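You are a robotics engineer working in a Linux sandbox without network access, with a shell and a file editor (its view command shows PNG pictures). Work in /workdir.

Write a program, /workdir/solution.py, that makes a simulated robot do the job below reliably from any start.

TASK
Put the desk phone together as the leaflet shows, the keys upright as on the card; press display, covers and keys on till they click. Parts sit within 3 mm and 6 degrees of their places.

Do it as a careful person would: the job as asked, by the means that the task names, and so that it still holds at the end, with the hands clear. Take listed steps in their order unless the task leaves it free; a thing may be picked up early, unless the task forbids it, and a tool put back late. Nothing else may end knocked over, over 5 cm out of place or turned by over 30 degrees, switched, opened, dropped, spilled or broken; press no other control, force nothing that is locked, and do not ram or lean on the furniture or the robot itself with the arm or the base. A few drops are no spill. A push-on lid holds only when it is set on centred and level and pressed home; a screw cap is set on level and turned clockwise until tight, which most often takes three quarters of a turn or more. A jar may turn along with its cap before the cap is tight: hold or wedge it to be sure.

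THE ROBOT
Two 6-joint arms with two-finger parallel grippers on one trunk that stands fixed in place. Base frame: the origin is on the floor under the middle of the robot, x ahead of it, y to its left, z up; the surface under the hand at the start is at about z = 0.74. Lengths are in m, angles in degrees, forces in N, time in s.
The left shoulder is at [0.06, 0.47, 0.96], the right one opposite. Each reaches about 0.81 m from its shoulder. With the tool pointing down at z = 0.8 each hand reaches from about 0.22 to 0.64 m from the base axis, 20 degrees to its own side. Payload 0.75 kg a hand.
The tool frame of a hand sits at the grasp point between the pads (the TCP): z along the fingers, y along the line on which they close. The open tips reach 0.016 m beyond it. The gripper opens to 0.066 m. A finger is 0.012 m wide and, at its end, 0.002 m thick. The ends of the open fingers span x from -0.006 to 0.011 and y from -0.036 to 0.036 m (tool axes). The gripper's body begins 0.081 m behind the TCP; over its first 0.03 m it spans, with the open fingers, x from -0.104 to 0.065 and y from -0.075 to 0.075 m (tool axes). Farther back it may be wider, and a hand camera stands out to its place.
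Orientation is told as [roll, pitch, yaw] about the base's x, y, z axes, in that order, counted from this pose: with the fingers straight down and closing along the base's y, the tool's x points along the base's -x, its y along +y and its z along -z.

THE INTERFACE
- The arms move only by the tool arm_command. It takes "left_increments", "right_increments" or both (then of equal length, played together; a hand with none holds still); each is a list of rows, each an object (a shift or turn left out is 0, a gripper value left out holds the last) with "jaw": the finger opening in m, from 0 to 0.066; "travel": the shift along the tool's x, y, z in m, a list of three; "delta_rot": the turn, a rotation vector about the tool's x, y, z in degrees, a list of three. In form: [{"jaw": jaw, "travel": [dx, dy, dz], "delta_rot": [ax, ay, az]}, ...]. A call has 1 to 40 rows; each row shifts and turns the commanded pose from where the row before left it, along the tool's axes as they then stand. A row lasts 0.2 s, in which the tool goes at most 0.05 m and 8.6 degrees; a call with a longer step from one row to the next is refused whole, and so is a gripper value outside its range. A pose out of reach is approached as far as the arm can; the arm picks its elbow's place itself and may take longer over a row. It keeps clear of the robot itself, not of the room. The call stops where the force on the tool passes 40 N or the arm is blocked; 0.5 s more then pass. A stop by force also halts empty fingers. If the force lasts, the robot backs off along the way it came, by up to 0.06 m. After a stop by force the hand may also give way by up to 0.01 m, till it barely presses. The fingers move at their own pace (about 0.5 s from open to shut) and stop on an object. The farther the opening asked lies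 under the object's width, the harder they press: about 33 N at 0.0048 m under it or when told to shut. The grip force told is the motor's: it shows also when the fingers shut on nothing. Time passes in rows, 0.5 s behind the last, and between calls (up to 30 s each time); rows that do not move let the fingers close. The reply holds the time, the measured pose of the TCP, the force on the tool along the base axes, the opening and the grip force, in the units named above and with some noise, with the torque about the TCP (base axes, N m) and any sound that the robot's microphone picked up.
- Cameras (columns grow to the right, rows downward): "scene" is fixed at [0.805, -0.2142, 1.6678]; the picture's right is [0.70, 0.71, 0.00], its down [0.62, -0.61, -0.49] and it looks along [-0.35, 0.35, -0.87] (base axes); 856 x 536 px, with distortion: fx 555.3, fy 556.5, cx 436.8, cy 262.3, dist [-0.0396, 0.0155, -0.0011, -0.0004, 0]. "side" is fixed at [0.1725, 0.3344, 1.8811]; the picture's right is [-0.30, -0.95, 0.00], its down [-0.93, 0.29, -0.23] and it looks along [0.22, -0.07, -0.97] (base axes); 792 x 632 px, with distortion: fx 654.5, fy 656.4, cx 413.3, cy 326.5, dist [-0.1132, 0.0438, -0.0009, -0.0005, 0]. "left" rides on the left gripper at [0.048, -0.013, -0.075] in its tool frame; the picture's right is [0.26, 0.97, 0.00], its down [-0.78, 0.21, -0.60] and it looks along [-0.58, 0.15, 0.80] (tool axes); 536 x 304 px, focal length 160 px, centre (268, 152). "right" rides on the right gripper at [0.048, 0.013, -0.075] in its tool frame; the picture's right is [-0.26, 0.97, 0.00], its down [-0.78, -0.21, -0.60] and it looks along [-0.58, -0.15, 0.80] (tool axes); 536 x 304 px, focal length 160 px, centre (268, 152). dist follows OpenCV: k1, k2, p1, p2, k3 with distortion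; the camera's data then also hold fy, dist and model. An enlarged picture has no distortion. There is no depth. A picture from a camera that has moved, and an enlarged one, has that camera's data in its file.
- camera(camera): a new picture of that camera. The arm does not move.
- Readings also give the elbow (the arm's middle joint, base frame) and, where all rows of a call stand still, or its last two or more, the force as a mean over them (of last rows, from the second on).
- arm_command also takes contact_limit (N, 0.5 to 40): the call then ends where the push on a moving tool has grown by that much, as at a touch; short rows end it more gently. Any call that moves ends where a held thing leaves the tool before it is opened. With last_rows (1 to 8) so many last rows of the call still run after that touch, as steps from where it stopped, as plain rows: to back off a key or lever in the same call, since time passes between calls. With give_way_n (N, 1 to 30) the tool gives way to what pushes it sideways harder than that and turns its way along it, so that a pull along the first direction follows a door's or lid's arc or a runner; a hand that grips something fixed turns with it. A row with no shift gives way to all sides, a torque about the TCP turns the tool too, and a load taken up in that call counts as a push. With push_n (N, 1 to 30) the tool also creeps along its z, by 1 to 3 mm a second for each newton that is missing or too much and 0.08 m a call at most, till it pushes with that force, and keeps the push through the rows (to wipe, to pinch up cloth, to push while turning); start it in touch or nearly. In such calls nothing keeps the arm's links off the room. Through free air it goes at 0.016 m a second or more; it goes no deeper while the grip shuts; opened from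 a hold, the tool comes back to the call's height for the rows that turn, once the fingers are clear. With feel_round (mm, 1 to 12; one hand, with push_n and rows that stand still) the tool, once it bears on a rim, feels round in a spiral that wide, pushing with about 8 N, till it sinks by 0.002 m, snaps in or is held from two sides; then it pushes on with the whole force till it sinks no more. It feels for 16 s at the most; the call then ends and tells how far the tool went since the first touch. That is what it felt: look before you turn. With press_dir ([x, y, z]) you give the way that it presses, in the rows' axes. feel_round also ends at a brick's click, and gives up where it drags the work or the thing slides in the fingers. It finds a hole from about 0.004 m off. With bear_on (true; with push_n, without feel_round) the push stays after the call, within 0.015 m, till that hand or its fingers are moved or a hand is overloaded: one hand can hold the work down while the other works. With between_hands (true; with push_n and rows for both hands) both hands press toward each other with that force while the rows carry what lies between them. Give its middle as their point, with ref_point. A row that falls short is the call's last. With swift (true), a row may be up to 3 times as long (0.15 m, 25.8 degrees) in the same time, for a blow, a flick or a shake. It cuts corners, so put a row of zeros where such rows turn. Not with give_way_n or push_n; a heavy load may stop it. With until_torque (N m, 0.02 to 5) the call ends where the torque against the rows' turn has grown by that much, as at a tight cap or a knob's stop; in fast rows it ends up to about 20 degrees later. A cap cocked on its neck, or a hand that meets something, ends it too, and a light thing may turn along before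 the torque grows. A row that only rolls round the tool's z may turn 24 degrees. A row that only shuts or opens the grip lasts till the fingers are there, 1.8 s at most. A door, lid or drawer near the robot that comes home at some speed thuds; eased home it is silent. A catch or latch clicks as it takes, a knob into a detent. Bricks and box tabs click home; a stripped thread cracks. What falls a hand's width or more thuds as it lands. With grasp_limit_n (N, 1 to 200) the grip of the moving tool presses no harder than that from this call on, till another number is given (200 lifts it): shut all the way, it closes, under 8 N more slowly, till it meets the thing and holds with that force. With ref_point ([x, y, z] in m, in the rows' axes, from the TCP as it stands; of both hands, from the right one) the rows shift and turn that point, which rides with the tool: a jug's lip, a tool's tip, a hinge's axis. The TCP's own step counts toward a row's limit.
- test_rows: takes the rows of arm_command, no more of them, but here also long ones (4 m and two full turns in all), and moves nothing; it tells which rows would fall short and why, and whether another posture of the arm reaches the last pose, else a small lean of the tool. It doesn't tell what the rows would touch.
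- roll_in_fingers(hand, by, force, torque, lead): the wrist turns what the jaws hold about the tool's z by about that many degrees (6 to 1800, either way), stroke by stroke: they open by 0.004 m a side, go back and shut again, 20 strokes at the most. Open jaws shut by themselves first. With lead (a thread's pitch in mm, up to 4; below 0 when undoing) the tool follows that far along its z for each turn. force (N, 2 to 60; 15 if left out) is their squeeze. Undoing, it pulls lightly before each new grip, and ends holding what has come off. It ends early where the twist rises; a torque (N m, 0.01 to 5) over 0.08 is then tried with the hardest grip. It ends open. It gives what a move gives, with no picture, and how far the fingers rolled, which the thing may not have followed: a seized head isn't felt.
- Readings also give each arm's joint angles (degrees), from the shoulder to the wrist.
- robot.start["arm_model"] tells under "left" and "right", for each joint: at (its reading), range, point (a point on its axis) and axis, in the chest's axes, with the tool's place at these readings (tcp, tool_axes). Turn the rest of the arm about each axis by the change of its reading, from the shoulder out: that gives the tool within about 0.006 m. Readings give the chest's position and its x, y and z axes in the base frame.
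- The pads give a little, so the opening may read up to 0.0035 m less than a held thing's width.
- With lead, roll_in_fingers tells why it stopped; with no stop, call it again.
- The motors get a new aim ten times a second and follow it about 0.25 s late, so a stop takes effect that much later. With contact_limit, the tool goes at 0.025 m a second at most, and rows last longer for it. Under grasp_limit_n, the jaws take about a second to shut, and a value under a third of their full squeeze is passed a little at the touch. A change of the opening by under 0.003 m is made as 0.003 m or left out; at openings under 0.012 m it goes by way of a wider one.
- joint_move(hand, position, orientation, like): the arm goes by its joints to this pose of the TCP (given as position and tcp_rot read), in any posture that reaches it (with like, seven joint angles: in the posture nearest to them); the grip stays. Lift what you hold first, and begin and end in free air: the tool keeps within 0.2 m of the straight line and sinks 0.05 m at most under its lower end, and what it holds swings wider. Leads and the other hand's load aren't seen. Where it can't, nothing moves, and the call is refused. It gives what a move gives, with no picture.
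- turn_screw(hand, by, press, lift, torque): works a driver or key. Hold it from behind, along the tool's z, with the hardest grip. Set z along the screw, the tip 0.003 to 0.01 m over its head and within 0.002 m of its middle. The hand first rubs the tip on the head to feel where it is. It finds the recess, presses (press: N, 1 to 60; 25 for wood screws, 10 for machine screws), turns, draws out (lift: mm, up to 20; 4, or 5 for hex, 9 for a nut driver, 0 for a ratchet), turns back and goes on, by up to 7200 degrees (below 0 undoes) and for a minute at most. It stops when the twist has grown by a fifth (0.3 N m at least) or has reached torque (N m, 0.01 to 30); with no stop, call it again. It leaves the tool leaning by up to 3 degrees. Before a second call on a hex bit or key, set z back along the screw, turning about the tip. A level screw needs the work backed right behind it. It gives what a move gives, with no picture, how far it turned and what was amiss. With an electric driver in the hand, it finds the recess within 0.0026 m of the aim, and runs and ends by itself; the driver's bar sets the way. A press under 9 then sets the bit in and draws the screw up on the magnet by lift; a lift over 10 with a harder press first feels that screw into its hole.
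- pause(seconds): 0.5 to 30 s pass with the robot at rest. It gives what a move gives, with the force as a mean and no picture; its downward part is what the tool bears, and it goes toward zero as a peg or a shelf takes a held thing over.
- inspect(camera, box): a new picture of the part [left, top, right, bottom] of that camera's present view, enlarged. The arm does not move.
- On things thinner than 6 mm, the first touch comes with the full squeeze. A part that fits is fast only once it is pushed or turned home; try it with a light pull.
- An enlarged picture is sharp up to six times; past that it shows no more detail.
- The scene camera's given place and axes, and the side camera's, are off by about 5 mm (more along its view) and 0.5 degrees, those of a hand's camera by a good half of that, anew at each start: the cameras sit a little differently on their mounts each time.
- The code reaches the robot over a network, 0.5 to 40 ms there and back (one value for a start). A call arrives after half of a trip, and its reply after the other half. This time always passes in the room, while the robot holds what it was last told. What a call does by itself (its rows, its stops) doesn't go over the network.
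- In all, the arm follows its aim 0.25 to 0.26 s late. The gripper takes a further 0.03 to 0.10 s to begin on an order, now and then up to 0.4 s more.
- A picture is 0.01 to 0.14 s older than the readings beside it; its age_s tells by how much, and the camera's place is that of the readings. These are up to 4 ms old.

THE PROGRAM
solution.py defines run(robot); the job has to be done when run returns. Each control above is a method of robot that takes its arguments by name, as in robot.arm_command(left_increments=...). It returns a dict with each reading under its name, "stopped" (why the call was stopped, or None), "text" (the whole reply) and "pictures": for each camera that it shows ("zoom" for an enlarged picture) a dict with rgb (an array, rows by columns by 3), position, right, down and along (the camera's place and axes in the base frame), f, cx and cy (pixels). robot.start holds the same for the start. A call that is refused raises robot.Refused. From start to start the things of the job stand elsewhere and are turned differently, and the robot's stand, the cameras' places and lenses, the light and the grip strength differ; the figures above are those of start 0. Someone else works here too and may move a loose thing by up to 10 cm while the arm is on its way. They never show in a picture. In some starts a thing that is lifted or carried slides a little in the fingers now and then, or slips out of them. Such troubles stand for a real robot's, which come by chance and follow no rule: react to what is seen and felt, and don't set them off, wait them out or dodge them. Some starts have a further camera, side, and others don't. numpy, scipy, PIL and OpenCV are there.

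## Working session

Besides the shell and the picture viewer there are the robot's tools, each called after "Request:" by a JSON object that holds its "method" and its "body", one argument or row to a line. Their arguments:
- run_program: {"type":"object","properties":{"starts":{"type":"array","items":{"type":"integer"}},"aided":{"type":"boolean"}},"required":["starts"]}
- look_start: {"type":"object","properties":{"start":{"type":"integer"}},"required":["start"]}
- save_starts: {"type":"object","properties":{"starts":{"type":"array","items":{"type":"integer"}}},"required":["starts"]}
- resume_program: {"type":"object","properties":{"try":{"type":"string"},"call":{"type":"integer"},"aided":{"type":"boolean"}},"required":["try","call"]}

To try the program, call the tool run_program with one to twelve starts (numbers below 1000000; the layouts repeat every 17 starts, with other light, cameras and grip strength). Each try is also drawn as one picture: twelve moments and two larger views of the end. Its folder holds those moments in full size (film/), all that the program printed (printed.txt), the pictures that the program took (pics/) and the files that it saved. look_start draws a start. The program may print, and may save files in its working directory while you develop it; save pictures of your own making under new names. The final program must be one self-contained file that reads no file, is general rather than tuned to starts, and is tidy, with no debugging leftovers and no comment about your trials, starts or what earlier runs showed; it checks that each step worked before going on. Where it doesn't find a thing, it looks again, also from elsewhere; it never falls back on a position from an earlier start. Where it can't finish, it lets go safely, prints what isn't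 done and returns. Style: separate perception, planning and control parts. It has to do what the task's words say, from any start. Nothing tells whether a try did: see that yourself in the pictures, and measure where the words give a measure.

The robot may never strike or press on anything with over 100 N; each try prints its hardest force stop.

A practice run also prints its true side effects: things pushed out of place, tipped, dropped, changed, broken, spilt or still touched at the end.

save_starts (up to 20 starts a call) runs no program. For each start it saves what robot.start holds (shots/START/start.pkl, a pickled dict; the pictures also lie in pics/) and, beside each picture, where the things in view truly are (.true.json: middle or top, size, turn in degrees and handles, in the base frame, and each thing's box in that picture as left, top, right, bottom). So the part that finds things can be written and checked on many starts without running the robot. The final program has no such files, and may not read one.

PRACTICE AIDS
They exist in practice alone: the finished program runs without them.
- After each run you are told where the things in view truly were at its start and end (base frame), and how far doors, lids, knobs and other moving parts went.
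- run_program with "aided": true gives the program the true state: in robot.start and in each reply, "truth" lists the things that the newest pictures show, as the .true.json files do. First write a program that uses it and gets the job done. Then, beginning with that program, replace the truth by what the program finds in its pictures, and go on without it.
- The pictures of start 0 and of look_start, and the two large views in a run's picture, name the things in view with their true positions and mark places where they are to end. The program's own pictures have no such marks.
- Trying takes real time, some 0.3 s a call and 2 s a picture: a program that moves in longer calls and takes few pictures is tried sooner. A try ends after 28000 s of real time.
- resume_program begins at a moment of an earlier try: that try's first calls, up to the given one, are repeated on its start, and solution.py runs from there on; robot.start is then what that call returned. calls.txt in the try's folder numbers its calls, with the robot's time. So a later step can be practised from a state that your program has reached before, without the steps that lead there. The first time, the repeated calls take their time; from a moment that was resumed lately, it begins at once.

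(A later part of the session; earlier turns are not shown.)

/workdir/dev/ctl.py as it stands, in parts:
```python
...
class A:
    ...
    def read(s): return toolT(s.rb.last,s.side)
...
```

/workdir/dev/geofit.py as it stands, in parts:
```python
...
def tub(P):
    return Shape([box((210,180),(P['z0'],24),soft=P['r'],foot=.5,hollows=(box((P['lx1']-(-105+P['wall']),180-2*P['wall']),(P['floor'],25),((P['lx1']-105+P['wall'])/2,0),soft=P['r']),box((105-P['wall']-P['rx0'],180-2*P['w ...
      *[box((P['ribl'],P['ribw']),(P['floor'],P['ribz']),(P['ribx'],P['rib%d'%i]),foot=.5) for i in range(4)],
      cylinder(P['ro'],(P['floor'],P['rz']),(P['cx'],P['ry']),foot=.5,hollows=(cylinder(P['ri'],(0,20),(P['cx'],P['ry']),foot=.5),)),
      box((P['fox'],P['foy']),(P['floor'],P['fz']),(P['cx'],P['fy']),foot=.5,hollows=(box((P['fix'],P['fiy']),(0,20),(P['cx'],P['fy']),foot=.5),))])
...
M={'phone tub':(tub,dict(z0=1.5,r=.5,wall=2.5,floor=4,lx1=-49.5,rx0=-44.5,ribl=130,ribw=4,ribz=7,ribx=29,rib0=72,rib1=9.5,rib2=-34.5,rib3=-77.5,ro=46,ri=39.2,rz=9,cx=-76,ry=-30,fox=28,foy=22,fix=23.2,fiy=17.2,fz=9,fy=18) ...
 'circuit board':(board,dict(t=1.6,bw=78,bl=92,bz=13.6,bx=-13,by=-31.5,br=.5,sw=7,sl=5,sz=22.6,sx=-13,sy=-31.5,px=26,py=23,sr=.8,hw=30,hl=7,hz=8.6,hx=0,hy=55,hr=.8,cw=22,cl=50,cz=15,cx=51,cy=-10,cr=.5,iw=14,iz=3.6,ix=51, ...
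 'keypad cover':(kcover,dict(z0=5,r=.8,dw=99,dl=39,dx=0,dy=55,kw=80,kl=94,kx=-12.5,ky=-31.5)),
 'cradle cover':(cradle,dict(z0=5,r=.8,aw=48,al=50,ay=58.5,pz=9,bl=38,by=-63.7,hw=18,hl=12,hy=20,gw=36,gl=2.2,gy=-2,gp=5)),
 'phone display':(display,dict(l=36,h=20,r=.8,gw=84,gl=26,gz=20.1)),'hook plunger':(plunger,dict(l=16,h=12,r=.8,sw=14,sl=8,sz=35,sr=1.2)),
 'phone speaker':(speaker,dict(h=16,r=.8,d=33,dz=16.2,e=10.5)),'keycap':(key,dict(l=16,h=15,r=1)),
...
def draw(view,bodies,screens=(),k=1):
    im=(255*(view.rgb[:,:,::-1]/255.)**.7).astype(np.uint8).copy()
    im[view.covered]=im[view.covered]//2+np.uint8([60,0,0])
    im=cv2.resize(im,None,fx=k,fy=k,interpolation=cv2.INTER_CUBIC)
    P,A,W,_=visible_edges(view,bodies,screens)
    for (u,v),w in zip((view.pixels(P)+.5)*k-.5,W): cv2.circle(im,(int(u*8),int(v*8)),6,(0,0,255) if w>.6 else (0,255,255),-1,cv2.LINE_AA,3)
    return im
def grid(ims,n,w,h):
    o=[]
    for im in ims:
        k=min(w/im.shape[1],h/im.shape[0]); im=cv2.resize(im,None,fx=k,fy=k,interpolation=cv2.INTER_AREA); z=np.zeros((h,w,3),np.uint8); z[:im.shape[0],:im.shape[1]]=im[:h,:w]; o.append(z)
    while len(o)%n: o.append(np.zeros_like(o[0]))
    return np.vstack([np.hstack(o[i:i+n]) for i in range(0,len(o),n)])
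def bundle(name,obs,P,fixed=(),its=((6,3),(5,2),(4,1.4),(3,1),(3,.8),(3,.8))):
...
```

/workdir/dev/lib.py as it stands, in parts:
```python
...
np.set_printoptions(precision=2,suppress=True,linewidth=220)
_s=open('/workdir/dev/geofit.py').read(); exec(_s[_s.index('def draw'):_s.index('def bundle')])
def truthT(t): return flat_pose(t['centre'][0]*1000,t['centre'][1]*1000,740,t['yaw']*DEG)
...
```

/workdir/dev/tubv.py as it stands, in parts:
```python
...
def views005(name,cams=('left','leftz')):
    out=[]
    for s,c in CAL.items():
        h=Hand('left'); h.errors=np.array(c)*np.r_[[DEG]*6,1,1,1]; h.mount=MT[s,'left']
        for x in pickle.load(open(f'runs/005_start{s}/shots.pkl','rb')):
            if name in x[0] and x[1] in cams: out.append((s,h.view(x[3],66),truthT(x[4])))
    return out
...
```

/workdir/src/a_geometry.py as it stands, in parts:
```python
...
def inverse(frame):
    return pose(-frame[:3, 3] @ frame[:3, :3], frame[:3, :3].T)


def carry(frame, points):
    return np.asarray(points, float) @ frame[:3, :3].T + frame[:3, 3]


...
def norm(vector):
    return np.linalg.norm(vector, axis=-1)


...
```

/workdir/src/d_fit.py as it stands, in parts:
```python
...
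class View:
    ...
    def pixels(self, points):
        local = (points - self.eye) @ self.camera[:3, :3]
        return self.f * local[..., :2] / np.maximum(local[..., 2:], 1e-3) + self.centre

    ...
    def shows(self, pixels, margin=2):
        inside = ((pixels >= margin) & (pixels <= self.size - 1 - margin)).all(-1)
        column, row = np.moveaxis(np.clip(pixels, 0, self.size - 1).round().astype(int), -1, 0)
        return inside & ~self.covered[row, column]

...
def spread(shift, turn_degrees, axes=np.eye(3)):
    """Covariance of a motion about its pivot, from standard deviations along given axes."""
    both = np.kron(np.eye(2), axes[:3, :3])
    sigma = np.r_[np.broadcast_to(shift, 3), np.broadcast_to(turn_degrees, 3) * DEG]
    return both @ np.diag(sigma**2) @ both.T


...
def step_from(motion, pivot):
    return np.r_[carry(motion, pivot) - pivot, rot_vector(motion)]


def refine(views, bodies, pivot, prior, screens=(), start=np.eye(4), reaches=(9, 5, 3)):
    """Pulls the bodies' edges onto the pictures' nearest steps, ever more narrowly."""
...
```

```bash
cd /workdir; cat dev/geofit.py dev/tubv.py dev/tubr.py; cat solution.py; cat dev/starts.txt | head -80
```

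```text
import sys; sys.path[:0]=['/workdir/dev']
exec(''.join(open('/workdir/src/'+f).read() for f in('a_geometry.py','b_shapes.py','d_fit.py')))
import pickle, glob
np.set_printoptions(precision=2,suppress=True,linewidth=220)
def tub(P):
    return Shape([box((210,180),(P['z0'],24),soft=P['r'],foot=.5,hollows=(box((P['lx1']-(-105+P['wall']),180-2*P['wall']),(P['floor'],25),((P['lx1']-105+P['wall'])/2,0),soft=P['r']),box((105-P['wall']-P['rx0'],180-2*P['wall']),(P['floor'],25),((105-P['wall']+P['rx0'])/2,0),soft=P['r']))),
      *[box((P['ribl'],P['ribw']),(P['floor'],P['ribz']),(P['ribx'],P['rib%d'%i]),foot=.5) for i in range(4)],
      cylinder(P['ro'],(P['floor'],P['rz']),(P['cx'],P['ry']),foot=.5,hollows=(cylinder(P['ri'],(0,20),(P['cx'],P['ry']),foot=.5),)),
      box((P['fox'],P['foy']),(P['floor'],P['fz']),(P['cx'],P['fy']),foot=.5,hollows=(box((P['fix'],P['fiy']),(0,20),(P['cx'],P['fy']),foot=.5),))])
def board(P):
    return Shape([box((145,173),(0,P['t']),foot=.3),box((P['bw'],P['bl']),(P['t'],P['bz']),(P['bx'],P['by']),soft=P['br'],foot=.5),
      *[box((P['sw'],P['sl']),(P['bz'],P['sz']),(P['sx']+P['px']*i,P['sy']+P['py']*j),soft=P['sr'],foot=.5) for i in(-1,0,1) for j in(-1.5,-.5,.5,1.5)],
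      box((P['hw'],P['hl']),(P['t'],P['hz']),(P['hx'],P['hy']),soft=P['hr'],foot=.5),box((P['cw'],P['cl']),(P['t'],P['cz']),(P['cx'],P['cy']),soft=P['cr'],foot=.5),box((P['iw'],P['iw']),(P['t'],P['iz']),(P['ix'],P['iy']),foot=.5)])
def kcover(P):
    return Shape([box((152,180),(P['z0'],13),soft=P['r'],foot=.5,hollows=(box((P['dw'],P['dl']),(0,14),(P['dx'],P['dy']),soft=P['r']),box((P['kw'],P['kl']),(0,14),(P['kx'],P['ky']),soft=P['r'])))])
def cradle(P):
    return Shape([box((58,180),(P['z0'],18),soft=P['r'],foot=.5,hollows=(box((P['aw'],P['al']),(P['pz'],19),(0,P['ay']),soft=P['r']),box((P['aw'],P['bl']),(P['pz'],19),(0,P['by']),soft=P['r']),box((P['hw'],P['hl']),(0,19),(0,P['hy']),soft=P['r'])))],
       [box((P['gw'],P['gl']),(18,18),(0,P['gy']-P['gp']*i)) for i in range(8)])
def display(P): return Shape([box((96,P['l']),(0,P['h']),soft=P['r'],foot=.5)],[box((P['gw'],P['gl']),(0,P['gz']))],1.5)
def plunger(P): return Shape([box((22,P['l']),(0,P['h']),soft=P['r'],foot=.5),box((P['sw'],P['sl']),(P['h'],P['sz']),soft=P['sr'],foot=.3)],(),1)
def speaker(P): return Shape([cylinder(38,(0,P['h']),soft=P['r'],foot=.5)],[cylinder(P['d'],(0,P['dz'])),cylinder(P['e'],(0,P['dz']))],1.5)
def key(P): return Shape([box((19,P['l']),(0,P['h']),soft=P['r'],foot=.5)],(),.8)
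def handset(P): return Shape([box((P['w'],P['al']),(0,P['h']),(0,82-P['al']/2),soft=P['r'],foot=.5),box((P['w'],P['bl']),(0,P['h']),(0,-82+P['bl']/2),soft=P['r'],foot=.5),box((P['hw'],P['hl']),(P['hz0'],P['hz']),(0,P['hy']),soft=P['hr'],foot=.5)])
M={'phone tub':(tub,dict(z0=1.5,r=.5,wall=2.5,floor=4,lx1=-49.5,rx0=-44.5,ribl=130,ribw=4,ribz=7,ribx=29,rib0=72,rib1=9.5,rib2=-34.5,rib3=-77.5,ro=46,ri=39.2,rz=9,cx=-76,ry=-30,fox=28,foy=22,fix=23.2,fiy=17.2,fz=9,fy=18)),
 'circuit board':(board,dict(t=1.6,bw=78,bl=92,bz=13.6,bx=-13,by=-31.5,br=.5,sw=7,sl=5,sz=22.6,sx=-13,sy=-31.5,px=26,py=23,sr=.8,hw=30,hl=7,hz=8.6,hx=0,hy=55,hr=.8,cw=22,cl=50,cz=15,cx=51,cy=-10,cr=.5,iw=14,iz=3.6,ix=51,iy=-58)),
 'keypad cover':(kcover,dict(z0=5,r=.8,dw=99,dl=39,dx=0,dy=55,kw=80,kl=94,kx=-12.5,ky=-31.5)),
 'cradle cover':(cradle,dict(z0=5,r=.8,aw=48,al=50,ay=58.5,pz=9,bl=38,by=-63.7,hw=18,hl=12,hy=20,gw=36,gl=2.2,gy=-2,gp=5)),
 'phone display':(display,dict(l=36,h=20,r=.8,gw=84,gl=26,gz=20.1)),'hook plunger':(plunger,dict(l=16,h=12,r=.8,sw=14,sl=8,sz=35,sr=1.2)),
 'phone speaker':(speaker,dict(h=16,r=.8,d=33,dz=16.2,e=10.5)),'keycap':(key,dict(l=16,h=15,r=1)),
 'spare handset':(handset,dict(w=46,al=47,bl=36,h=26,r=3,hw=38,hl=158,hz0=20,hz=36,hy=0,hr=4))}
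def slide(view,shape,T,rng=25):
    P,A,W,_=visible_edges(view,[(shape,T)])
    if len(P)<20: return T,0
    t=view.tones(1.5); gx=cv2.Sobel(t,-1,1,0)/8; gy=cv2.Sobel(t,-1,0,1)/8
    S=np.dstack([(gx*gx).sum(2),(gx*gy).sum(2),(gy*gy).sum(2)]); S[view.covered]=0
    k=np.linspace(0,len(P)-1,min(len(P),300)).astype(int); P,A,W=P[k],A[k],W[k]
    c=carry(T,shape.middle); best=(-1,T)
    mm=norm(c-view.eye)/view.f
    for r,st,yaws in((rng,max(2.5*mm,rng/16),(-4,-2,0,2,4)),(3*mm+rng/16,mm,(-1,0,1))):
      T0=best[1]; D=T0@inverse(T)
      g=np.arange(-r,r+1e-6,st); d=np.array([[a,b,0] for a in g for b in g])
      for y in yaws:
        Q=turned_about(carry(D,c),UP*y*DEG)@D; p=carry(Q,P); px,tg,n=across_edges(view,p,A@Q[:3,:3].T)
        s=sample(S,view.pixels(p[None]+d[:,None])); e=s[...,0]*n[:,0]**2+2*s[...,1]*n[:,0]*n[:,1]+s[...,2]*n[:,1]**2
        sc=(e/(e+.04**2))@W/W.sum(); i=sc.argmax()
        if sc[i]>best[0]: best=(sc[i],shifted(Q@T,d[i]))
    return best[1],best[0]
def fit1(view,shape,T,prior,reaches=(14,8,5,3,3)):
    T0=T.copy()
    for reach in reaches:
        P,A,W,_=visible_edges(view,[(shape,T)])
        if len(P)<20: return T,0
        px,tg,n=across_edges(view,P,A); off,st=steps_across(view,px,tg,n,reach); c=carry(T,shape.middle); J=pixel_slopes(view,P,n,c); x=np.zeros(6)
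        e0=np.r_[c-carry(T0,shape.middle),rot_vector(T@inverse(T0))]
        for sg in np.geomspace(reach/2,max(reach/5,.7),6):
            r,w=nearest_step(off,st,J@x,sg); w2=w*W/sg**2/4
            x+=np.linalg.solve((J.T*w2)@J+np.diag(1/prior**2),J.T@(w2*r)-(x+e0)/prior**2)
        T=shifted(turned_about(c,x[3:])@T,x[:3])
    return T,(w*W).sum()/W.sum()
def draw(view,bodies,screens=(),k=1):
    im=(255*(view.rgb[:,:,::-1]/255.)**.7).astype(np.uint8).copy()
    im[view.covered]=im[view.covered]//2+np.uint8([60,0,0])
    im=cv2.resize(im,None,fx=k,fy=k,interpolation=cv2.INTER_CUBIC)
    P,A,W,_=visible_edges(view,bodies,screens)
    for (u,v),w in zip((view.pixels(P)+.5)*k-.5,W): cv2.circle(im,(int(u*8),int(v*8)),6,(0,0,255) if w>.6 else (0,255,255),-1,cv2.LINE_AA,3)
    return im
def grid(ims,n,w,h):
    o=[]
    for im in ims:
        k=min(w/im.shape[1],h/im.shape[0]); im=cv2.resize(im,None,fx=k,fy=k,interpolation=cv2.INTER_AREA); z=np.zeros((h,w,3),np.uint8); z[:im.shape[0],:im.shape[1]]=im[:h,:w]; o.append(z)
    while len(o)%n: o.append(np.zeros_like(o[0]))
    return np.vstack([np.hstack(o[i:i+n]) for i in range(0,len(o),n)])
def bundle(name,obs,P,fixed=(),its=((6,3),(5,2),(4,1.4),(3,1),(3,.8),(3,.8))):
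    import builtins
    mk=M[name][0]; keys=[k for k in P if k not in fixed]; P0=dict(P)
    global spread_over
    for reach,sg in its:
        counts=[]; orig=spread_over
        def rec(l,s): v=orig(l,s); counts.append(v); return v
        spread_over=rec; sh=mk(P); pert=[]
        for k in keys:
            it=iter(counts); spread_over=lambda l,s:next(it); Q=dict(P); Q[k]+=1e-3; pert.append(mk(Q))
        spread_over=orig
        H=np.eye(len(keys))/2**2; g=np.array([(P0[k]-P[k])/2**2 for k in keys]); back=[]
        for o in obs:
            v,T=o['v'],o['T']; Pt,A,W,idx=visible_edges(v,[(sh,T)]); idx=idx[:,1]
            px,tg,n=across_edges(v,Pt,A); off,st=steps_across(v,px,tg,n,reach); c=carry(T,sh.middle); J=pixel_slopes(v,Pt,n,c)
            e=carry(inverse(T),v.eye); b=sh.edges_from(e)[0][idx]
            G=np.stack([(((q.edges_from(e)[0][idx]-b)@T[:3,:3].T)*J[:,:3]).sum(1)/1e-3 if len(q.points)==len(sh.points) else 0*W for q in pert],1)
            r,w=nearest_step(off,st,0*W,sg); w2=w*W/sg**2/4; o['q']=(w*W).sum()/W.sum(); o['rms']=np.sqrt((w2*r*r).sum()/w2.sum())
            e0=np.r_[c-carry(o['T0'],sh.middle),rot_vector(T@inverse(o['T0']))]
            Hpp=(J.T*w2)@J+np.diag(1/o['prior']**2); Hpg=(J.T*w2)@G; gp=J.T@(w2*r)-e0/o['prior']**2; Hi=np.linalg.inv(Hpp)
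            H+=(G.T*w2)@G-Hpg.T@Hi@Hpg; g+=G.T@(w2*r)-Hpg.T@Hi@gp; back.append((Hi,Hpg,gp,c))
        d=np.linalg.solve(H,g)
        for k,x in zip(keys,d): P[k]+=x
        for k in P:
            if k in('r','sr','br','hr','cr'): P[k]=max(P[k],.02)
        for o,(Hi,Hpg,gp,c) in zip(obs,back):
            x=Hi@(gp-Hpg@d); o['T']=shifted(turned_about(c,x[3:])@o['T'],x[:3])
    sd=np.sqrt(np.diag(np.linalg.inv(H)))
    print(name,len(obs),'views q %.2f rms %.2f'%(np.mean([o['q'] for o in obs]),np.mean([o['rms'] for o in obs])),' '.join(f'{k}={P[k]:.2f}'+(f'(±{s:.1f})' if s>.12 else '') for k,s in zip(keys,sd)))
    return P
def truthT(t): return flat_pose(t['centre'][0]*1000,t['centre'][1]*1000,740,t['yaw']*DEG)
if __name__=='__main__':
    out={}
    for name,(mk,P) in M.items():
        if len(sys.argv)>1 and not any(a in name for a in sys.argv[1:]): continue
        obs=[]; sh=mk(P)
        for s in (13,2,15,8):
            for cam,n,t,z in pickle.load(open(f'runs/004_start{s}/shots.pkl','rb')):
                if name in n:
                    v=View(z); T,sc=slide(v,sh,truthT(t),18); prior=np.array([6,6,6,.01,.01,.02])
                    T2,q=fit1(v,sh,T,prior)
                    if q>.3: obs.append(dict(v=v,T=T2,T0=T,prior=prior))
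        P=bundle(name,obs,dict(P)); out[name]=P
        cv2.imwrite('view/fit_'+name.replace(' ','_')+'.jpg',grid([draw(o['v'],[(mk(P),o['T'])]) for o in obs[:6]],3,640,440),[1,92])
    pickle.dump(out,open('dev/dims.pkl','wb'))
from lib import *
CAL={13:[0.04,-0.02,-0.09,-0.01,-0.25,-1.57,-0.13,0.04,-1.14],2:[0.83,0.25,-0.19,-2.66,1.16,6.08,1.56,1.53,0.78],8:[-0.73,0.25,-0.49,2.11,1.5,-0.64,1.51,-0.5,-1.1],4:[0.61,0.22,-0.46,-1.53,0.28,-0.64,-2.07,-0.35,-0.97]}
MT=pickle.load(open('dev/mounts.pkl','rb'))
def views005(name,cams=('left','leftz')):
    out=[]
    for s,c in CAL.items():
        h=Hand('left'); h.errors=np.array(c)*np.r_[[DEG]*6,1,1,1]; h.mount=MT[s,'left']
        for x in pickle.load(open(f'runs/005_start{s}/shots.pkl','rb')):
            if name in x[0] and x[1] in cams: out.append((s,h.view(x[3],66),truthT(x[4])))
    return out
if __name__=='__main__':
    V=views005('phone tub'); ims=[]
    for i in (0,2,5,8):
        s,v,T=V[i]; f=refine([v],[(TUB,T)],T[:3,3],spread((2,2,.3),(.1,.1,1))); print(step_from(f.motion,T[:3,3]))
        im=draw(v,[(TUB,f.motion@T)],k=3); raw=cv2.resize((255*(v.rgb[:,:,::-1]/255.)**.7).astype(np.uint8),None,fx=3,fy=3,interpolation=cv2.INTER_CUBIC)
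        ims+=[im[:560,400:1200]] if v.f<200 else [cv2.resize(im,(800,454))]
    cv2.imwrite('view/t.jpg',grid(ims,2,800,560),[1,93])
from tubv import *
V=views005('phone tub'); k=3.6
g=np.stack(np.meshgrid((np.arange(800)-400)/k,-(np.arange(700)-350)/k),-1); ims=[]
for s0,z in((13,24),(13,7),(4,24),(4,7)):
    acc=0;w=0
    for s,v,T in V:
        if s!=s0: continue
        px=v.pixels(carry(T,np.concatenate([g,g[...,:1]*0+z],-1))); m=v.shows(px)[...,None]*1.
        acc=acc+sample(v.rgb,px)*m; w=w+m
    im=np.clip((acc/(w+1e-9)-40)*2,0,255).astype(np.uint8)[:,:,::-1].copy()
    for a in range(-110,111,10):
        for b in range(-90,91,10): cv2.circle(im,(int(round(400+a*k)),int(round(350-b*k))),1 if a and b else 2,(0,0,255),-1)
    ims.append(im)
cv2.imwrite('view/t.jpg',grid(ims,2,800,700),[1,93])
import sys; sys.path.insert(0,'/workdir/dev')
from lib import *
def run(robot):
    rb,link,L,R=begin(robot); shots=[]
    Rr=np.c_[(0,0,1),(1,0,0),(0,1,0)].astype(float)
    for n,place,yaws,w in(('five keycap',(0,0,7),(0,180),16),('eight keycap',(0,0,7),(0,180),16),('phone display',(0,0,8),(0,180),36),('cradle cover',(0,0,7),(90,-90),58),('keypad cover',(52,0,4),(90,-90),48),('phone speaker',(0,0,6),(0,90,180,-90),38),('hook plunger',(0,0,22),(0,180),9),('circuit board',(52,-10,4),(90,-90),22)):
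        sh=SH.get(n,KEY); T=truthT(rb.truth[n]); G=min((grasp_pose(place,y) for y in yaws),key=lambda G:roll(L,T@G))
        if room(L,T@G)<3 or room(L,shifted(T@G,(0,0,110)))<1: continue
        print(n); held,T=pick(L,sh,T,G,w); P=L.tool()
        L.move(shifted(P,(0,0,110)),rest=3); print('force',L.force(),'gap',L.gap())
        v=L.look(carry(L.tool()@held,sh.corners),8); f=locate([v],[(sh,v.tool@held)],v.tool[:3,3],spread(1.5,2)); h2=inverse(v.tool)@f.motion@v.tool@held; st=step_from(h2@inverse(held),Fingers.TIP); print('held %.2f'%f.support,st[:3],st[3:]/DEG)
        cv2.imwrite('held_'+n[:6]+'.png',draw(v,[(sh,v.tool@h2)]))
        S=pose((400,170,990),np.c_[(0,0,1),(-1,0,0),(0,-1,0)].astype(float)); L.move(down(400,350,950),S)
        c=carry(S@held,(0,0,0))
        for i,e in enumerate(((0,-170,0),(-70,-170,60))):
            R.move(aimed(c+np.array(e)*(1 if max(sh.high)<30 else 1.15),c,np.array((0,0,1.)),R.hand),rest=1)
            v=R.look(carry(L.tool()@h2,sh.corners),12); shots.append((n,v.rgb,v.f,v.centre,v.camera,L.tool()@h2)); cv2.imwrite(f'under_{n[:6]}{i}.png',v.rgb[:,:,::-1])
        R.move(down(300,-350,1000)); L.move(down(400,350,950),shifted(P,(0,0,110)),shifted(P,(0,0,20))); L.move(P,stride=10); L.grip(min(66,w+12)); L.move(shifted(P,(0,0,80)))
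    print(L.learnt_lag/DEG,R.learnt_lag/DEG)
    pickle.dump(shots,open('shots.pkl','wb')); rb.save(); print(' '*1500)
== start 0 ['scene', 'right', 'left', 'side'] [0.4311, 0.3322, 1.0295] [0.349, -0.0592, 0.9755] [-0.0001, -0.0001, 0.9599] scene [ 0.805  -0.2142  1.6678] 555.3 (536, 856, 3)
    phone tub [0.445, 0.2, 0.752] [0.21, 0.18, 0.024] -90.0 0 [0.74, 0.764] 
    circuit board [0.324, 0.402, 0.751] [0.145, 0.173, 0.023] -91.0 0 [0.74, 0.763] 
    phone speaker [0.293, 0.285, 0.748] [0.038, 0.038, 0.017] 159.0 0 [0.74, 0.757] 
    hook plunger [0.349, -0.091, 0.757] [0.022, 0.016, 0.035] 50.0 0 [0.74, 0.775] 
    spare handset [0.577, -0.184, 0.758] [0.046, 0.164, 0.036] 139.0 0 [0.74, 0.776] 
    phone display [0.277, 0.184, 0.75] [0.096, 0.036, 0.02] -83.0 0 [0.74, 0.76] 
    cradle cover [0.342, 0.621, 0.749] [0.058, 0.18, 0.018] 163.0 0 [0.74, 0.758] 
    keypad cover [0.541, 0.493, 0.746] [0.152, 0.18, 0.013] 90.0 0 [0.74, 0.753] 
    eight keycap [0.252, 0.102, 0.747] [0.019, 0.016, 0.015] 47.0 0 [0.74, 0.755] 
    star keycap [0.598, 0.178, 0.747] [0.019, 0.016, 0.015] 30.0 0 [0.74, 0.755] 
    three keycap [0.578, 0.073, 0.747] [0.019, 0.016, 0.015] -8.0 0 [0.74, 0.755] 
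    five keycap [0.46, 0.005, 0.747] [0.019, 0.016, 0.015] 104.0 0 [0.74, 0.755] 
    pound keycap [0.589, 0.129, 0.747] [0.019, 0.016, 0.015] 29.0 0 [0.74, 0.755] 
    one keycap [0.453, -0.091, 0.747] [0.019, 0.016, 0.015] -1.0 0 [0.74, 0.755] 
    seven keycap [0.573, 0.235, 0.747] [0.019, 0.016, 0.015] -168.0 0 [0.74, 0.755] 
    zero keycap [0.457, 0.05, 0.747] [0.019, 0.016, 0.015] 53.0 0 [0.74, 0.755] 
== start 1 ['scene', 'right', 'left', 'side'] [0.3517, 0.2267, 1.0192] [0.3436, -0.0833, 0.9756] [0.0, 0.0001, 0.9599] scene [0.1842 0.2668 1.8395] 659.2 (536, 856, 3)
    phone tub [0.445, 0.25, 0.752] [0.21, 0.18, 0.024] -90.0 0 [0.74, 0.764] 
    circuit board [0.362, 0.461, 0.751] [0.145, 0.173, 0.023] -86.0 0 [0.74, 0.763] 
    phone speaker [0.517, 0.081, 0.748] [0.038, 0.038, 0.017] 155.0 0 [0.74, 0.757] 
    hook plunger [0.574, 0.314, 0.757] [0.022, 0.016, 0.035] 12.0 0 [0.74, 0.775] 
    spare handset [0.483, -0.152, 0.758] [0.046, 0.164, 0.036] 71.0 0 [0.74, 0.776] 
    phone display [0.304, 0.144, 0.75] [0.096, 0.036, 0.02] -94.0 0 [0.74, 0.76] 
    cradle cover [0.372, 0.679, 0.749] [0.058, 0.18, 0.018] -39.0 0 [0.74, 0.758] 
    keypad cover [0.552, 0.492, 0.746] [0.152, 0.18, 0.013] 3.0 0 [0.74, 0.753] 
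    eight keycap [0.632, 0.133, 0.747] [0.019, 0.016, 0.015] 165.0 0 [0.74, 0.755] 
    star keycap [0.389, 0.037, 0.747] [0.019, 0.016, 0.015] -11.0 0 [0.74, 0.755] 
    three keycap [0.303, 0.219, 0.747] [0.019, 0.016, 0.015] 160.0 0 [0.74, 0.755] 
    five keycap [0.422, 0.075, 0.747] [0.019, 0.016, 0.015] 119.0 0 [0.74, 0.755] 
    pound keycap [0.478, -0.046, 0.747] [0.019, 0.016, 0.015] -96.0 0 [0.74, 0.755] 
    one keycap [0.36, -0.012, 0.747] [0.019, 0.016, 0.015] -172.0 0 [0.74, 0.755] 
    seven keycap [0.258, 0.164, 0.747] [0.019, 0.016, 0.015] 82.0 0 [0.74, 0.755] 
    zero keycap [0.249, 0.091, 0.747] [0.019, 0.016, 0.015] 74.0 0 [0.74, 0.755] 
== start 2 ['scene', 'right', 'left', 'side'] [0.3292, 0.1312, 1.0362] [0.3068, -0.1773, 1.0629] [0.0001, 0.0002, 0.96] scene [-0.2172 -0.4912  1.2547] 698.4 (536, 856, 3)
    phone tub [0.501, 0.171, 0.752] [0.21, 0.18, 0.024] -89.0 0 [0.74, 0.764] 
    circuit board [0.374, 0.394, 0.751] [0.145, 0.173, 0.023] -97.0 0 [0.74, 0.763] 
    phone speaker [0.362, 0.522, 0.748] [0.038, 0.038, 0.017] -126.0 0 [0.74, 0.757] 
    hook plunger [0.611, -0.052, 0.757] [0.022, 0.016, 0.035] 150.0 0 [0.74, 0.775] 
    spare handset [0.627, -0.194, 0.758] [0.046, 0.164, 0.036] -38.0 0 [0.74, 0.776] 
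    phone display [0.354, 0.061, 0.75] [0.096, 0.036, 0.02] -92.0 0 [0.74, 0.76] 
    cradle cover [0.499, 0.577, 0.749] [0.058, 0.18, 0.018] -83.0 0 [0.74, 0.758] 
    keypad cover [0.586, 0.388, 0.746] [0.152, 0.18, 0.013] 0.0 0 [0.74, 0.753] 
    eight keycap [0.39, -0.212, 0.747] [0.019, 0.016, 0.015] -165.0 0 [0.74, 0.755] 
    star keycap [0.4, 0.034, 0.747] [0.019, 0.016, 0.015] -168.0 0 [0.74, 0.755] 
    three keycap [0.31, -0.067, 0.747] [0.019, 0.016, 0.015] -54.0 0 [0.74, 0.755] 
    five keycap [0.401, -0.004, 0.747] [0.019, 0.016, 0.015] 163.0 0 [0.74, 0.755] 
    pound keycap [0.361, -0.05, 0.747] [0.019, 0.016, 0.015] 125.0 0 [0.74, 0.755] 
    one keycap [0.535, 0.009, 0.747] [0.019, 0.016, 0.015] -95.0 0 [0.74, 0.755] 
    seven keycap [0.569, -0.047, 0.747] [0.019, 0.016, 0.015] 47.0 0 [0.74, 0.755] 
    zero keycap [0.385, -0.103, 0.747] [0.019, 0.016, 0.015] -88.0 0 [0.74, 0.755] 
== start 3 ['scene', 'right', 'left', 'side'] [0.4051, 0.2435, 1.018] [0.2682, -0.1106, 1.0791] [-0.0001, 0.0, 0.9601] scene [ 0.8767 -0.3976  1.5657] 595.9 (536, 856, 3)
    phone tub [0.471, 0.194, 0.752] [0.21, 0.18, 0.024] -89.0 0 [0.74, 0.764] 
    circuit board [0.391, 0.419, 0.751] [0.145, 0.173, 0.023] 79.0 0 [0.74, 0.763] 
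    phone speaker [0.34, 0.224, 0.748] [0.038, 0.038, 0.017] -2.0 0 [0.74, 0.757] 
    hook plunger [0.3, -0.115, 0.757] [0.022, 0.016, 0.035] -77.0 0 [0.74, 0.775] 
    spare handset [0.533, -0.206, 0.758] [0.046, 0.164, 0.036] -34.0 0 [0.74, 0.776] 
    phone display [0.334, -0.058, 0.75] [0.096, 0.036, 0.02] -4.0 0 [0.74, 0.76] 
    cradle cover [0.404, 0.63, 0.749] [0.058, 0.18, 0.018] -72.0 0 [0.74, 0.758] 
    keypad cover [0.622, 0.435, 0.746] [0.152, 0.18, 0.013] 7.0 0 [0.74, 0.753] 
    eight keycap [0.552, 0.022, 0.747] [0.019, 0.016, 0.015] -13.0 0 [0.74, 0.755] 
    star keycap [0.293, 0.265, 0.747] [0.019, 0.016, 0.015] -168.0 0 [0.74, 0.755] 
    three keycap [0.621, 0.139, 0.747] [0.019, 0.016, 0.015] -26.0 0 [0.74, 0.755] 
    five keycap [0.484, -0.074, 0.747] [0.019, 0.016, 0.015] 146.0 0 [0.74, 0.755] 
    pound keycap [0.587, -0.043, 0.747] [0.019, 0.016, 0.015] 156.0 0 [0.74, 0.755] 
    one keycap [0.62, 0.308, 0.747] [0.019, 0.016, 0.015] 67.0 0 [0.74, 0.755] 
    seven keycap [0.426, 0.051, 0.747] [0.019, 0.016, 0.015] 129.0 0 [0.74, 0.755] 
    zero keycap [0.34, 0.047, 0.747] [0.019, 0.016, 0.015] -117.0 0 [0.74, 0.755] 
== start 4 ['scene', 'right', 'left', 'side'] [0.461, 0.3707, 0.9761] [0.2888, -0.0116, 0.9519] [-0.0001, 0.0002, 0.9599] scene [ 0.6066 -0.2701  1.6825] 549.3 (536, 856, 3)
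    phone tub [0.436, 0.286, 0.752] [0.21, 0.18, 0.024] 2.0 0 [0.74, 0.764] 
    circuit board [0.337, 0.49, 0.751] [0.145, 0.173, 0.023] -97.0 0 [0.74, 0.763] 
    phone speaker [0.283, 0.33, 0.748] [0.038, 0.038, 0.017] 14.0 0 [0.74, 0.757] 
    hook plunger [0.264, 0.248, 0.757] [0.022, 0.016, 0.035] 64.0 0 [0.74, 0.775] 
    spare handset [0.571, 0.003, 0.758] [0.046, 0.164, 0.036] -4.0 0 [0.74, 0.776] 
    phone display [0.271, 0.148, 0.75] [0.096, 0.036, 0.02] -96.0 0 [0.74, 0.76] 
    cradle cover [0.339, 0.711, 0.749] [0.058, 0.18, 0.018] 173.0 0 [0.74, 0.758] 
    keypad cover [0.562, 0.583, 0.746] [0.152, 0.18, 0.013] 0.0 0 [0.74, 0.753] 
    eight keycap [0.51, -0.03, 0.747] [0.019, 0.016, 0.015] 26.0 0 [0.74, 0.755] 
    star keycap [0.511, 0.435, 0.747] [0.019, 0.016, 0.015] -4.0 0 [0.74, 0.755] 
    three keycap [0.44, 0.049, 0.747] [0.019, 0.016, 0.015] -78.0 0 [0.74, 0.755] 
```

View /workdir/start0/pics/000_scene.png

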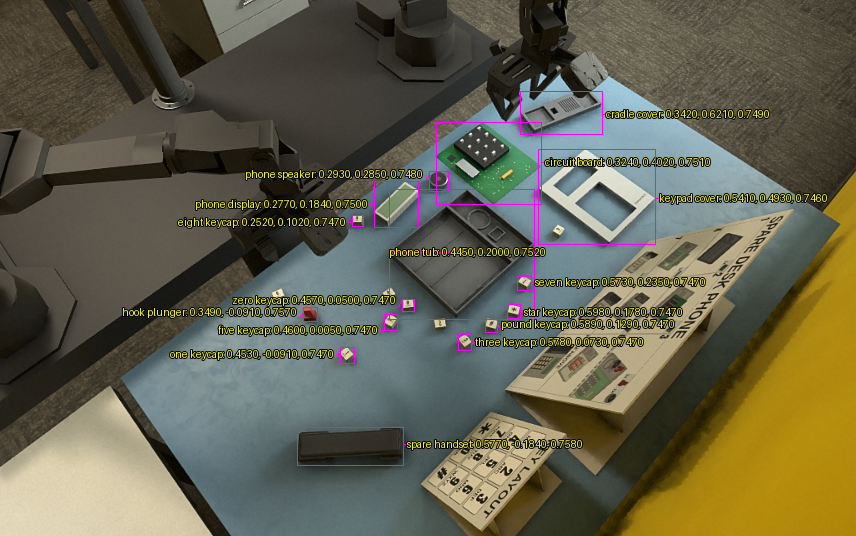

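```bash
cd /workdir; cat > dev/tubb.py <<'E'
from tubv import *
s=open('/workdir/dev/geofit.py').read(); exec(s[s.index('def tub(P)'):s.index('def slide')]); exec(s[s.index('def bundle'):s.index('def truthT')])
for name,upd in (('phone tub',dict(z0=2.4,r=.4,wall=2.4,floor=4,lx1=-49.7,rx0=-44.3,ribl=130,ribw=4.3,ribz=7,ribx=29.5,rib0=75.5,rib1=12,rib2=-32,rib3=-75.5,ro=46.2,ri=39,rz=9.5,cx=-76,ry=-28,fox=28.3,foy=22.3,fix=23.2,fiy=17.2,fz=9.5,fy=20)),
   ('cradle cover',dict(z0=5,r=1.2,aw=47.4,al=49.6,ay=58.1,pz=9,bl=37.5,by=-64,hw=17,hl=11.8,hy=20,gw=35.6,gl=2.2,gy=-2.35,gp=5))):
    P=dict(M[name][1]); P.update(upd); sh=M[name][0](P); obs=[]
    for s_,v,T in views005(name):
        f=refine([v],[(sh,T)],T[:3,3],spread((1.5,1.5,.7),(.3,.3,.5)),reaches=(6,4,3))
        if f.support>.4: obs.append(dict(v=v,T=f.motion@T,T0=T,prior=np.array([1.5,1.5,.7,.005,.005,.01])))
    P=bundle(name,obs,P,its=((5,2),(4,1.4),(3,1),(3,.8),(3,.8)))
    print(np.array([np.r_[step_from(inverse(o['T0'])@o['T'],np.zeros(3))*[1,1,1,57,57,57],o['q']] for o in obs]).mean(0))
    k=[0,3,5,8]
    cv2.imwrite('view/fit_'+name[:6].strip()+'.jpg',grid([draw(obs[i]['v'],[(M[name][0](P),obs[i]['T'])],k=2) for i in k if i<len(obs)],2,900,510),[1,92])
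E
python3 dev/tubb.py; ls view/fit_*
```

```text
phone tub 32 views q 0.80 rms 0.44 z0=2.40(±2.0) r=5.03(±0.2) wall=3.17 floor=4.00(±2.0) lx1=-51.52 rx0=-44.24 ribl=130.45(±0.2) ribw=4.64 ribz=8.79(±0.2) ribx=28.89 rib0=75.80 rib1=12.37 rib2=-31.86 rib3=-75.08 ro=46.79 ri=40.04 rz=9.25(±0.2) cx=-76.73 ry=-27.68 fox=27.12(±0.2) foy=20.20(±0.1) fix=26.38(±0.2) fiy=19.17(±0.2) fz=8.22(±0.2) fy=20.45
[ 0.58 -0.61 -1.27  0.03  0.1   0.07  0.8 ]
cradle cover 12 views q 0.84 rms 0.25 z0=7.10(±0.7) r=1.05(±0.2) aw=47.18(±0.2) al=49.18(±0.3) ay=57.92(±0.2) pz=9.00(±2.0) bl=37.24(±0.3) by=-63.91(±0.2) hw=15.94(±0.4) hl=10.77(±0.3) hy=20.04(±0.2) gw=35.31(±0.1) gl=2.05 gy=-2.26(±0.1) gp=5.02
[ 0.27 -0.06 -0.32 -0.01  0.02  0.02  0.84]
view/fit_circuit_board.jpg
view/fit_cradle.jpg
view/fit_cradle_cover.jpg
view/fit_hook_plunger.jpg
view/fit_keycap.jpg
view/fit_keypad_cover.jpg
view/fit_phone.jpg
view/fit_phone_display.jpg
view/fit_phone_speaker.jpg
view/fit_phone_tub.jpg
view/fit_spare_handset.jpg
```

```bash
cd /workdir; sed -i "s/P=bundle(name,obs,P,its=/P=bundle(name,obs,P,fixed=('r','z0','floor') if 'tub' in name else (),its=/" dev/tubb.py; python3 dev/tubb.py
```

```text
phone tub 32 views q 0.79 rms 0.46 wall=2.05 lx1=-50.75 rx0=-44.61 ribl=129.46(±0.2) ribw=4.61 ribz=11.16(±0.2) ribx=28.73 rib0=74.87 rib1=12.03 rib2=-31.90 rib3=-74.86 ro=46.57 ri=40.01 rz=11.38(±0.2) cx=-76.24 ry=-27.79 fox=27.41(±0.2) foy=20.27(±0.1) fix=25.89(±0.2) fiy=18.84(±0.2) fz=10.76(±0.2) fy=20.16
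[ 0.46 -0.45 -2.55  0.03 -0.03  0.05  0.79]
cradle cover 12 views q 0.84 rms 0.25 z0=7.10(±0.7) r=1.05(±0.2) aw=47.18(±0.2) al=49.18(±0.3) ay=57.92(±0.2) pz=9.00(±2.0) bl=37.24(±0.3) by=-63.91(±0.2) hw=15.94(±0.4) hl=10.77(±0.3) hy=20.04(±0.2) gw=35.31(±0.1) gl=2.05 gy=-2.26(±0.1) gp=5.02
[ 0.27 -0.06 -0.32 -0.01  0.02  0.02  0.84]
```

View /workdir/view/fit_phone.jpg

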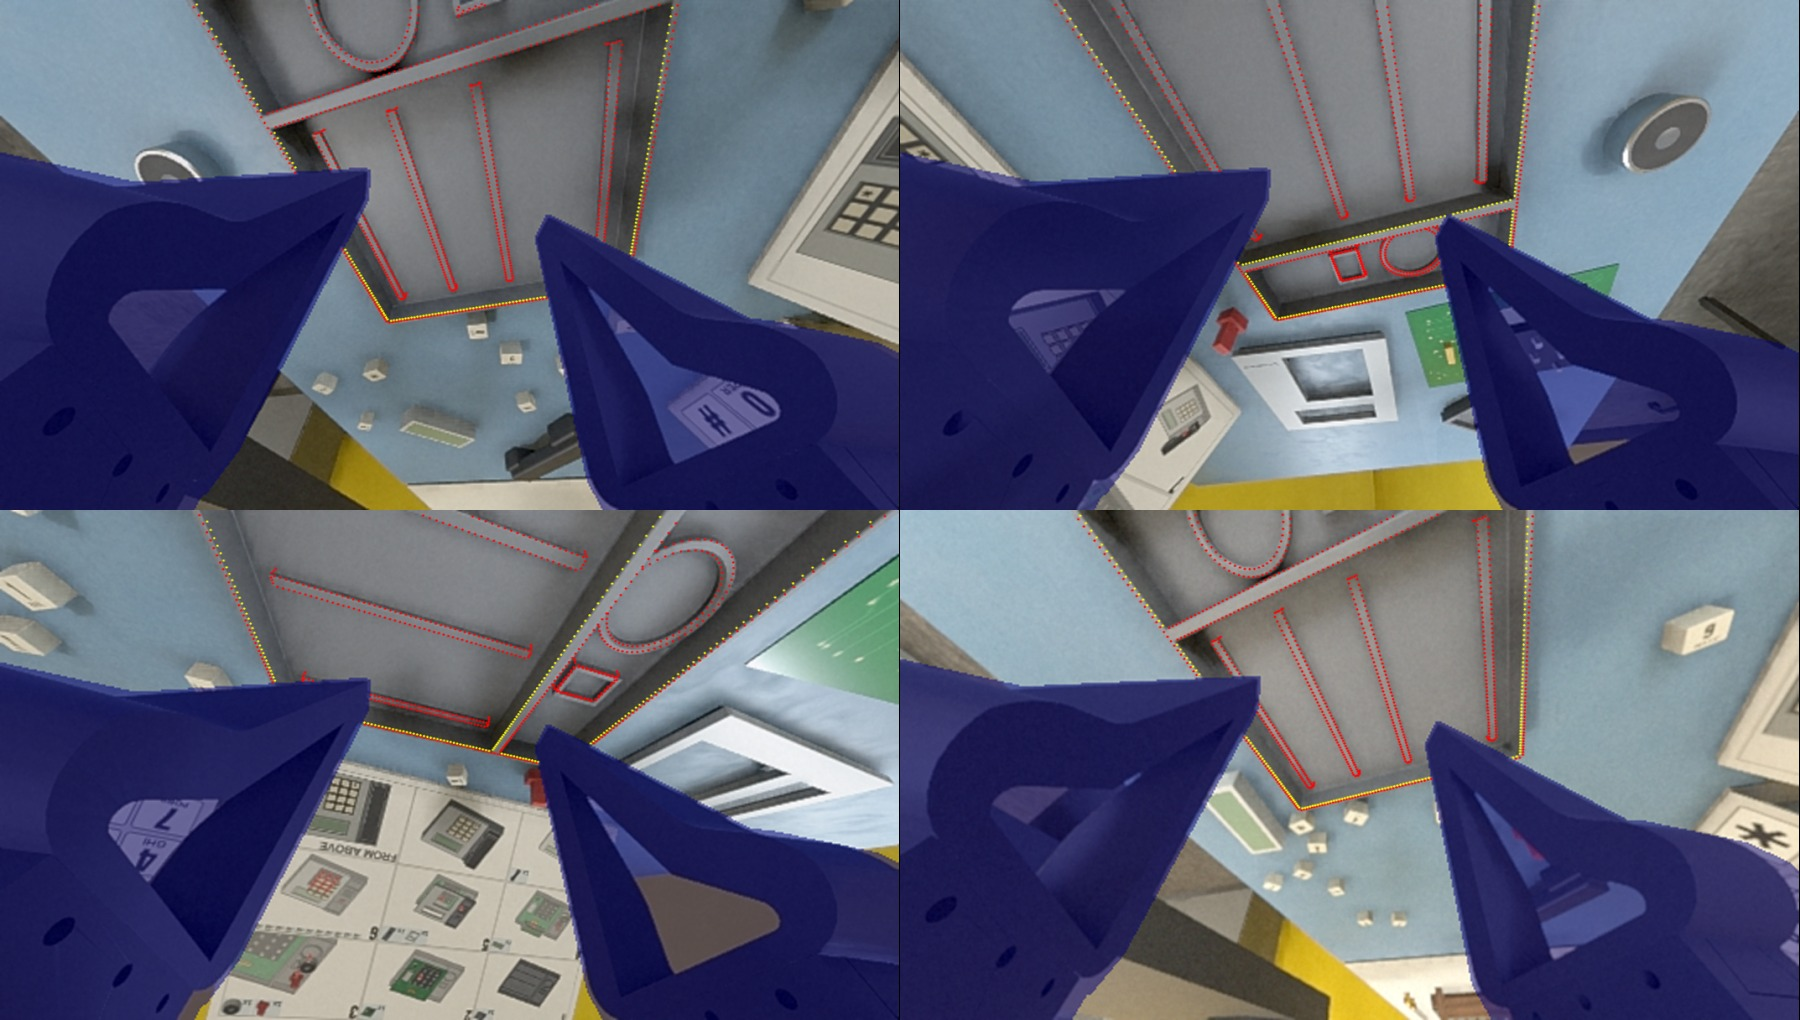

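```bash
cd /workdir; cat > dev/tubc.py <<'E'
from tubv import *
V=views005('phone tub'); print([(s,round(v.f)) for s,v,T in V])
ims=[]
for s,v,T in V:
    if v.f<200: continue
    for c in ((105,90),(105,-90),(-105,90),(-105,-90),(-47,90),(-47,-90)):
        p=v.pixels(carry(T,(*c,24)))
        if v.shows(p,45):
            mm=norm(carry(T,(*c,24))-v.eye)/v.f
            ims.append((mm,s,v,T,c,p))
ims.sort(key=lambda x:x[0]); out=[]
for mm,s,v,T,c,p in ims[:8]:
    k=6; r=40; u,w=int(p[0]),int(p[1]); im=cv2.resize((255*(v.rgb[w-r:w+r,u-r:u+r,::-1]/255.)**.7).astype(np.uint8),None,fx=k,fy=k,interpolation=cv2.INTER_CUBIC)
    sx,sy=np.sign(c)
    for pt,col in [((c[0]-sx*a,c[1]-sy*b,z),(0,0,255) if z==24 else (0,255,255)) for z in(24,0) for a,b in [(0,0),(5,0),(10,0),(15,0),(0,5),(0,10),(0,15)]]+[((c[0]-sx*a,c[1]-sy*b,24),(0,255,0)) for a,b in[(2.5,2.5),(10,2.5),(2.5,10)]]:
        q=(v.pixels(carry(T,pt))-(u-r,w-r)+.5)*k; cv2.circle(im,(int(q[0]),int(q[1])),2,col,-1)
    cv2.putText(im,f'{s} {c} {mm:.2f}',(5,15),0,.5,(255,255,255)); out.append(im)
cv2.imwrite('view/t.jpg',grid(out,4,480,480),[1,93])
E
python3 dev/tubc.py
```

```text
[(13, 160), (13, 160), (13, 160), (13, 160), (13, 160), (13, 160), (13, 160), (13, 283), (2, 160), (2, 160), (2, 160), (2, 160), (2, 160), (2, 160), (2, 160), (2, 283), (8, 160), (8, 160), (8, 160), (8, 160), (8, 160), (8, 160), (8, 160), (8, 283), (4, 160), (4, 160), (4, 160), (4, 160), (4, 160), (4, 160), (4, 160), (4, 279)]
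```

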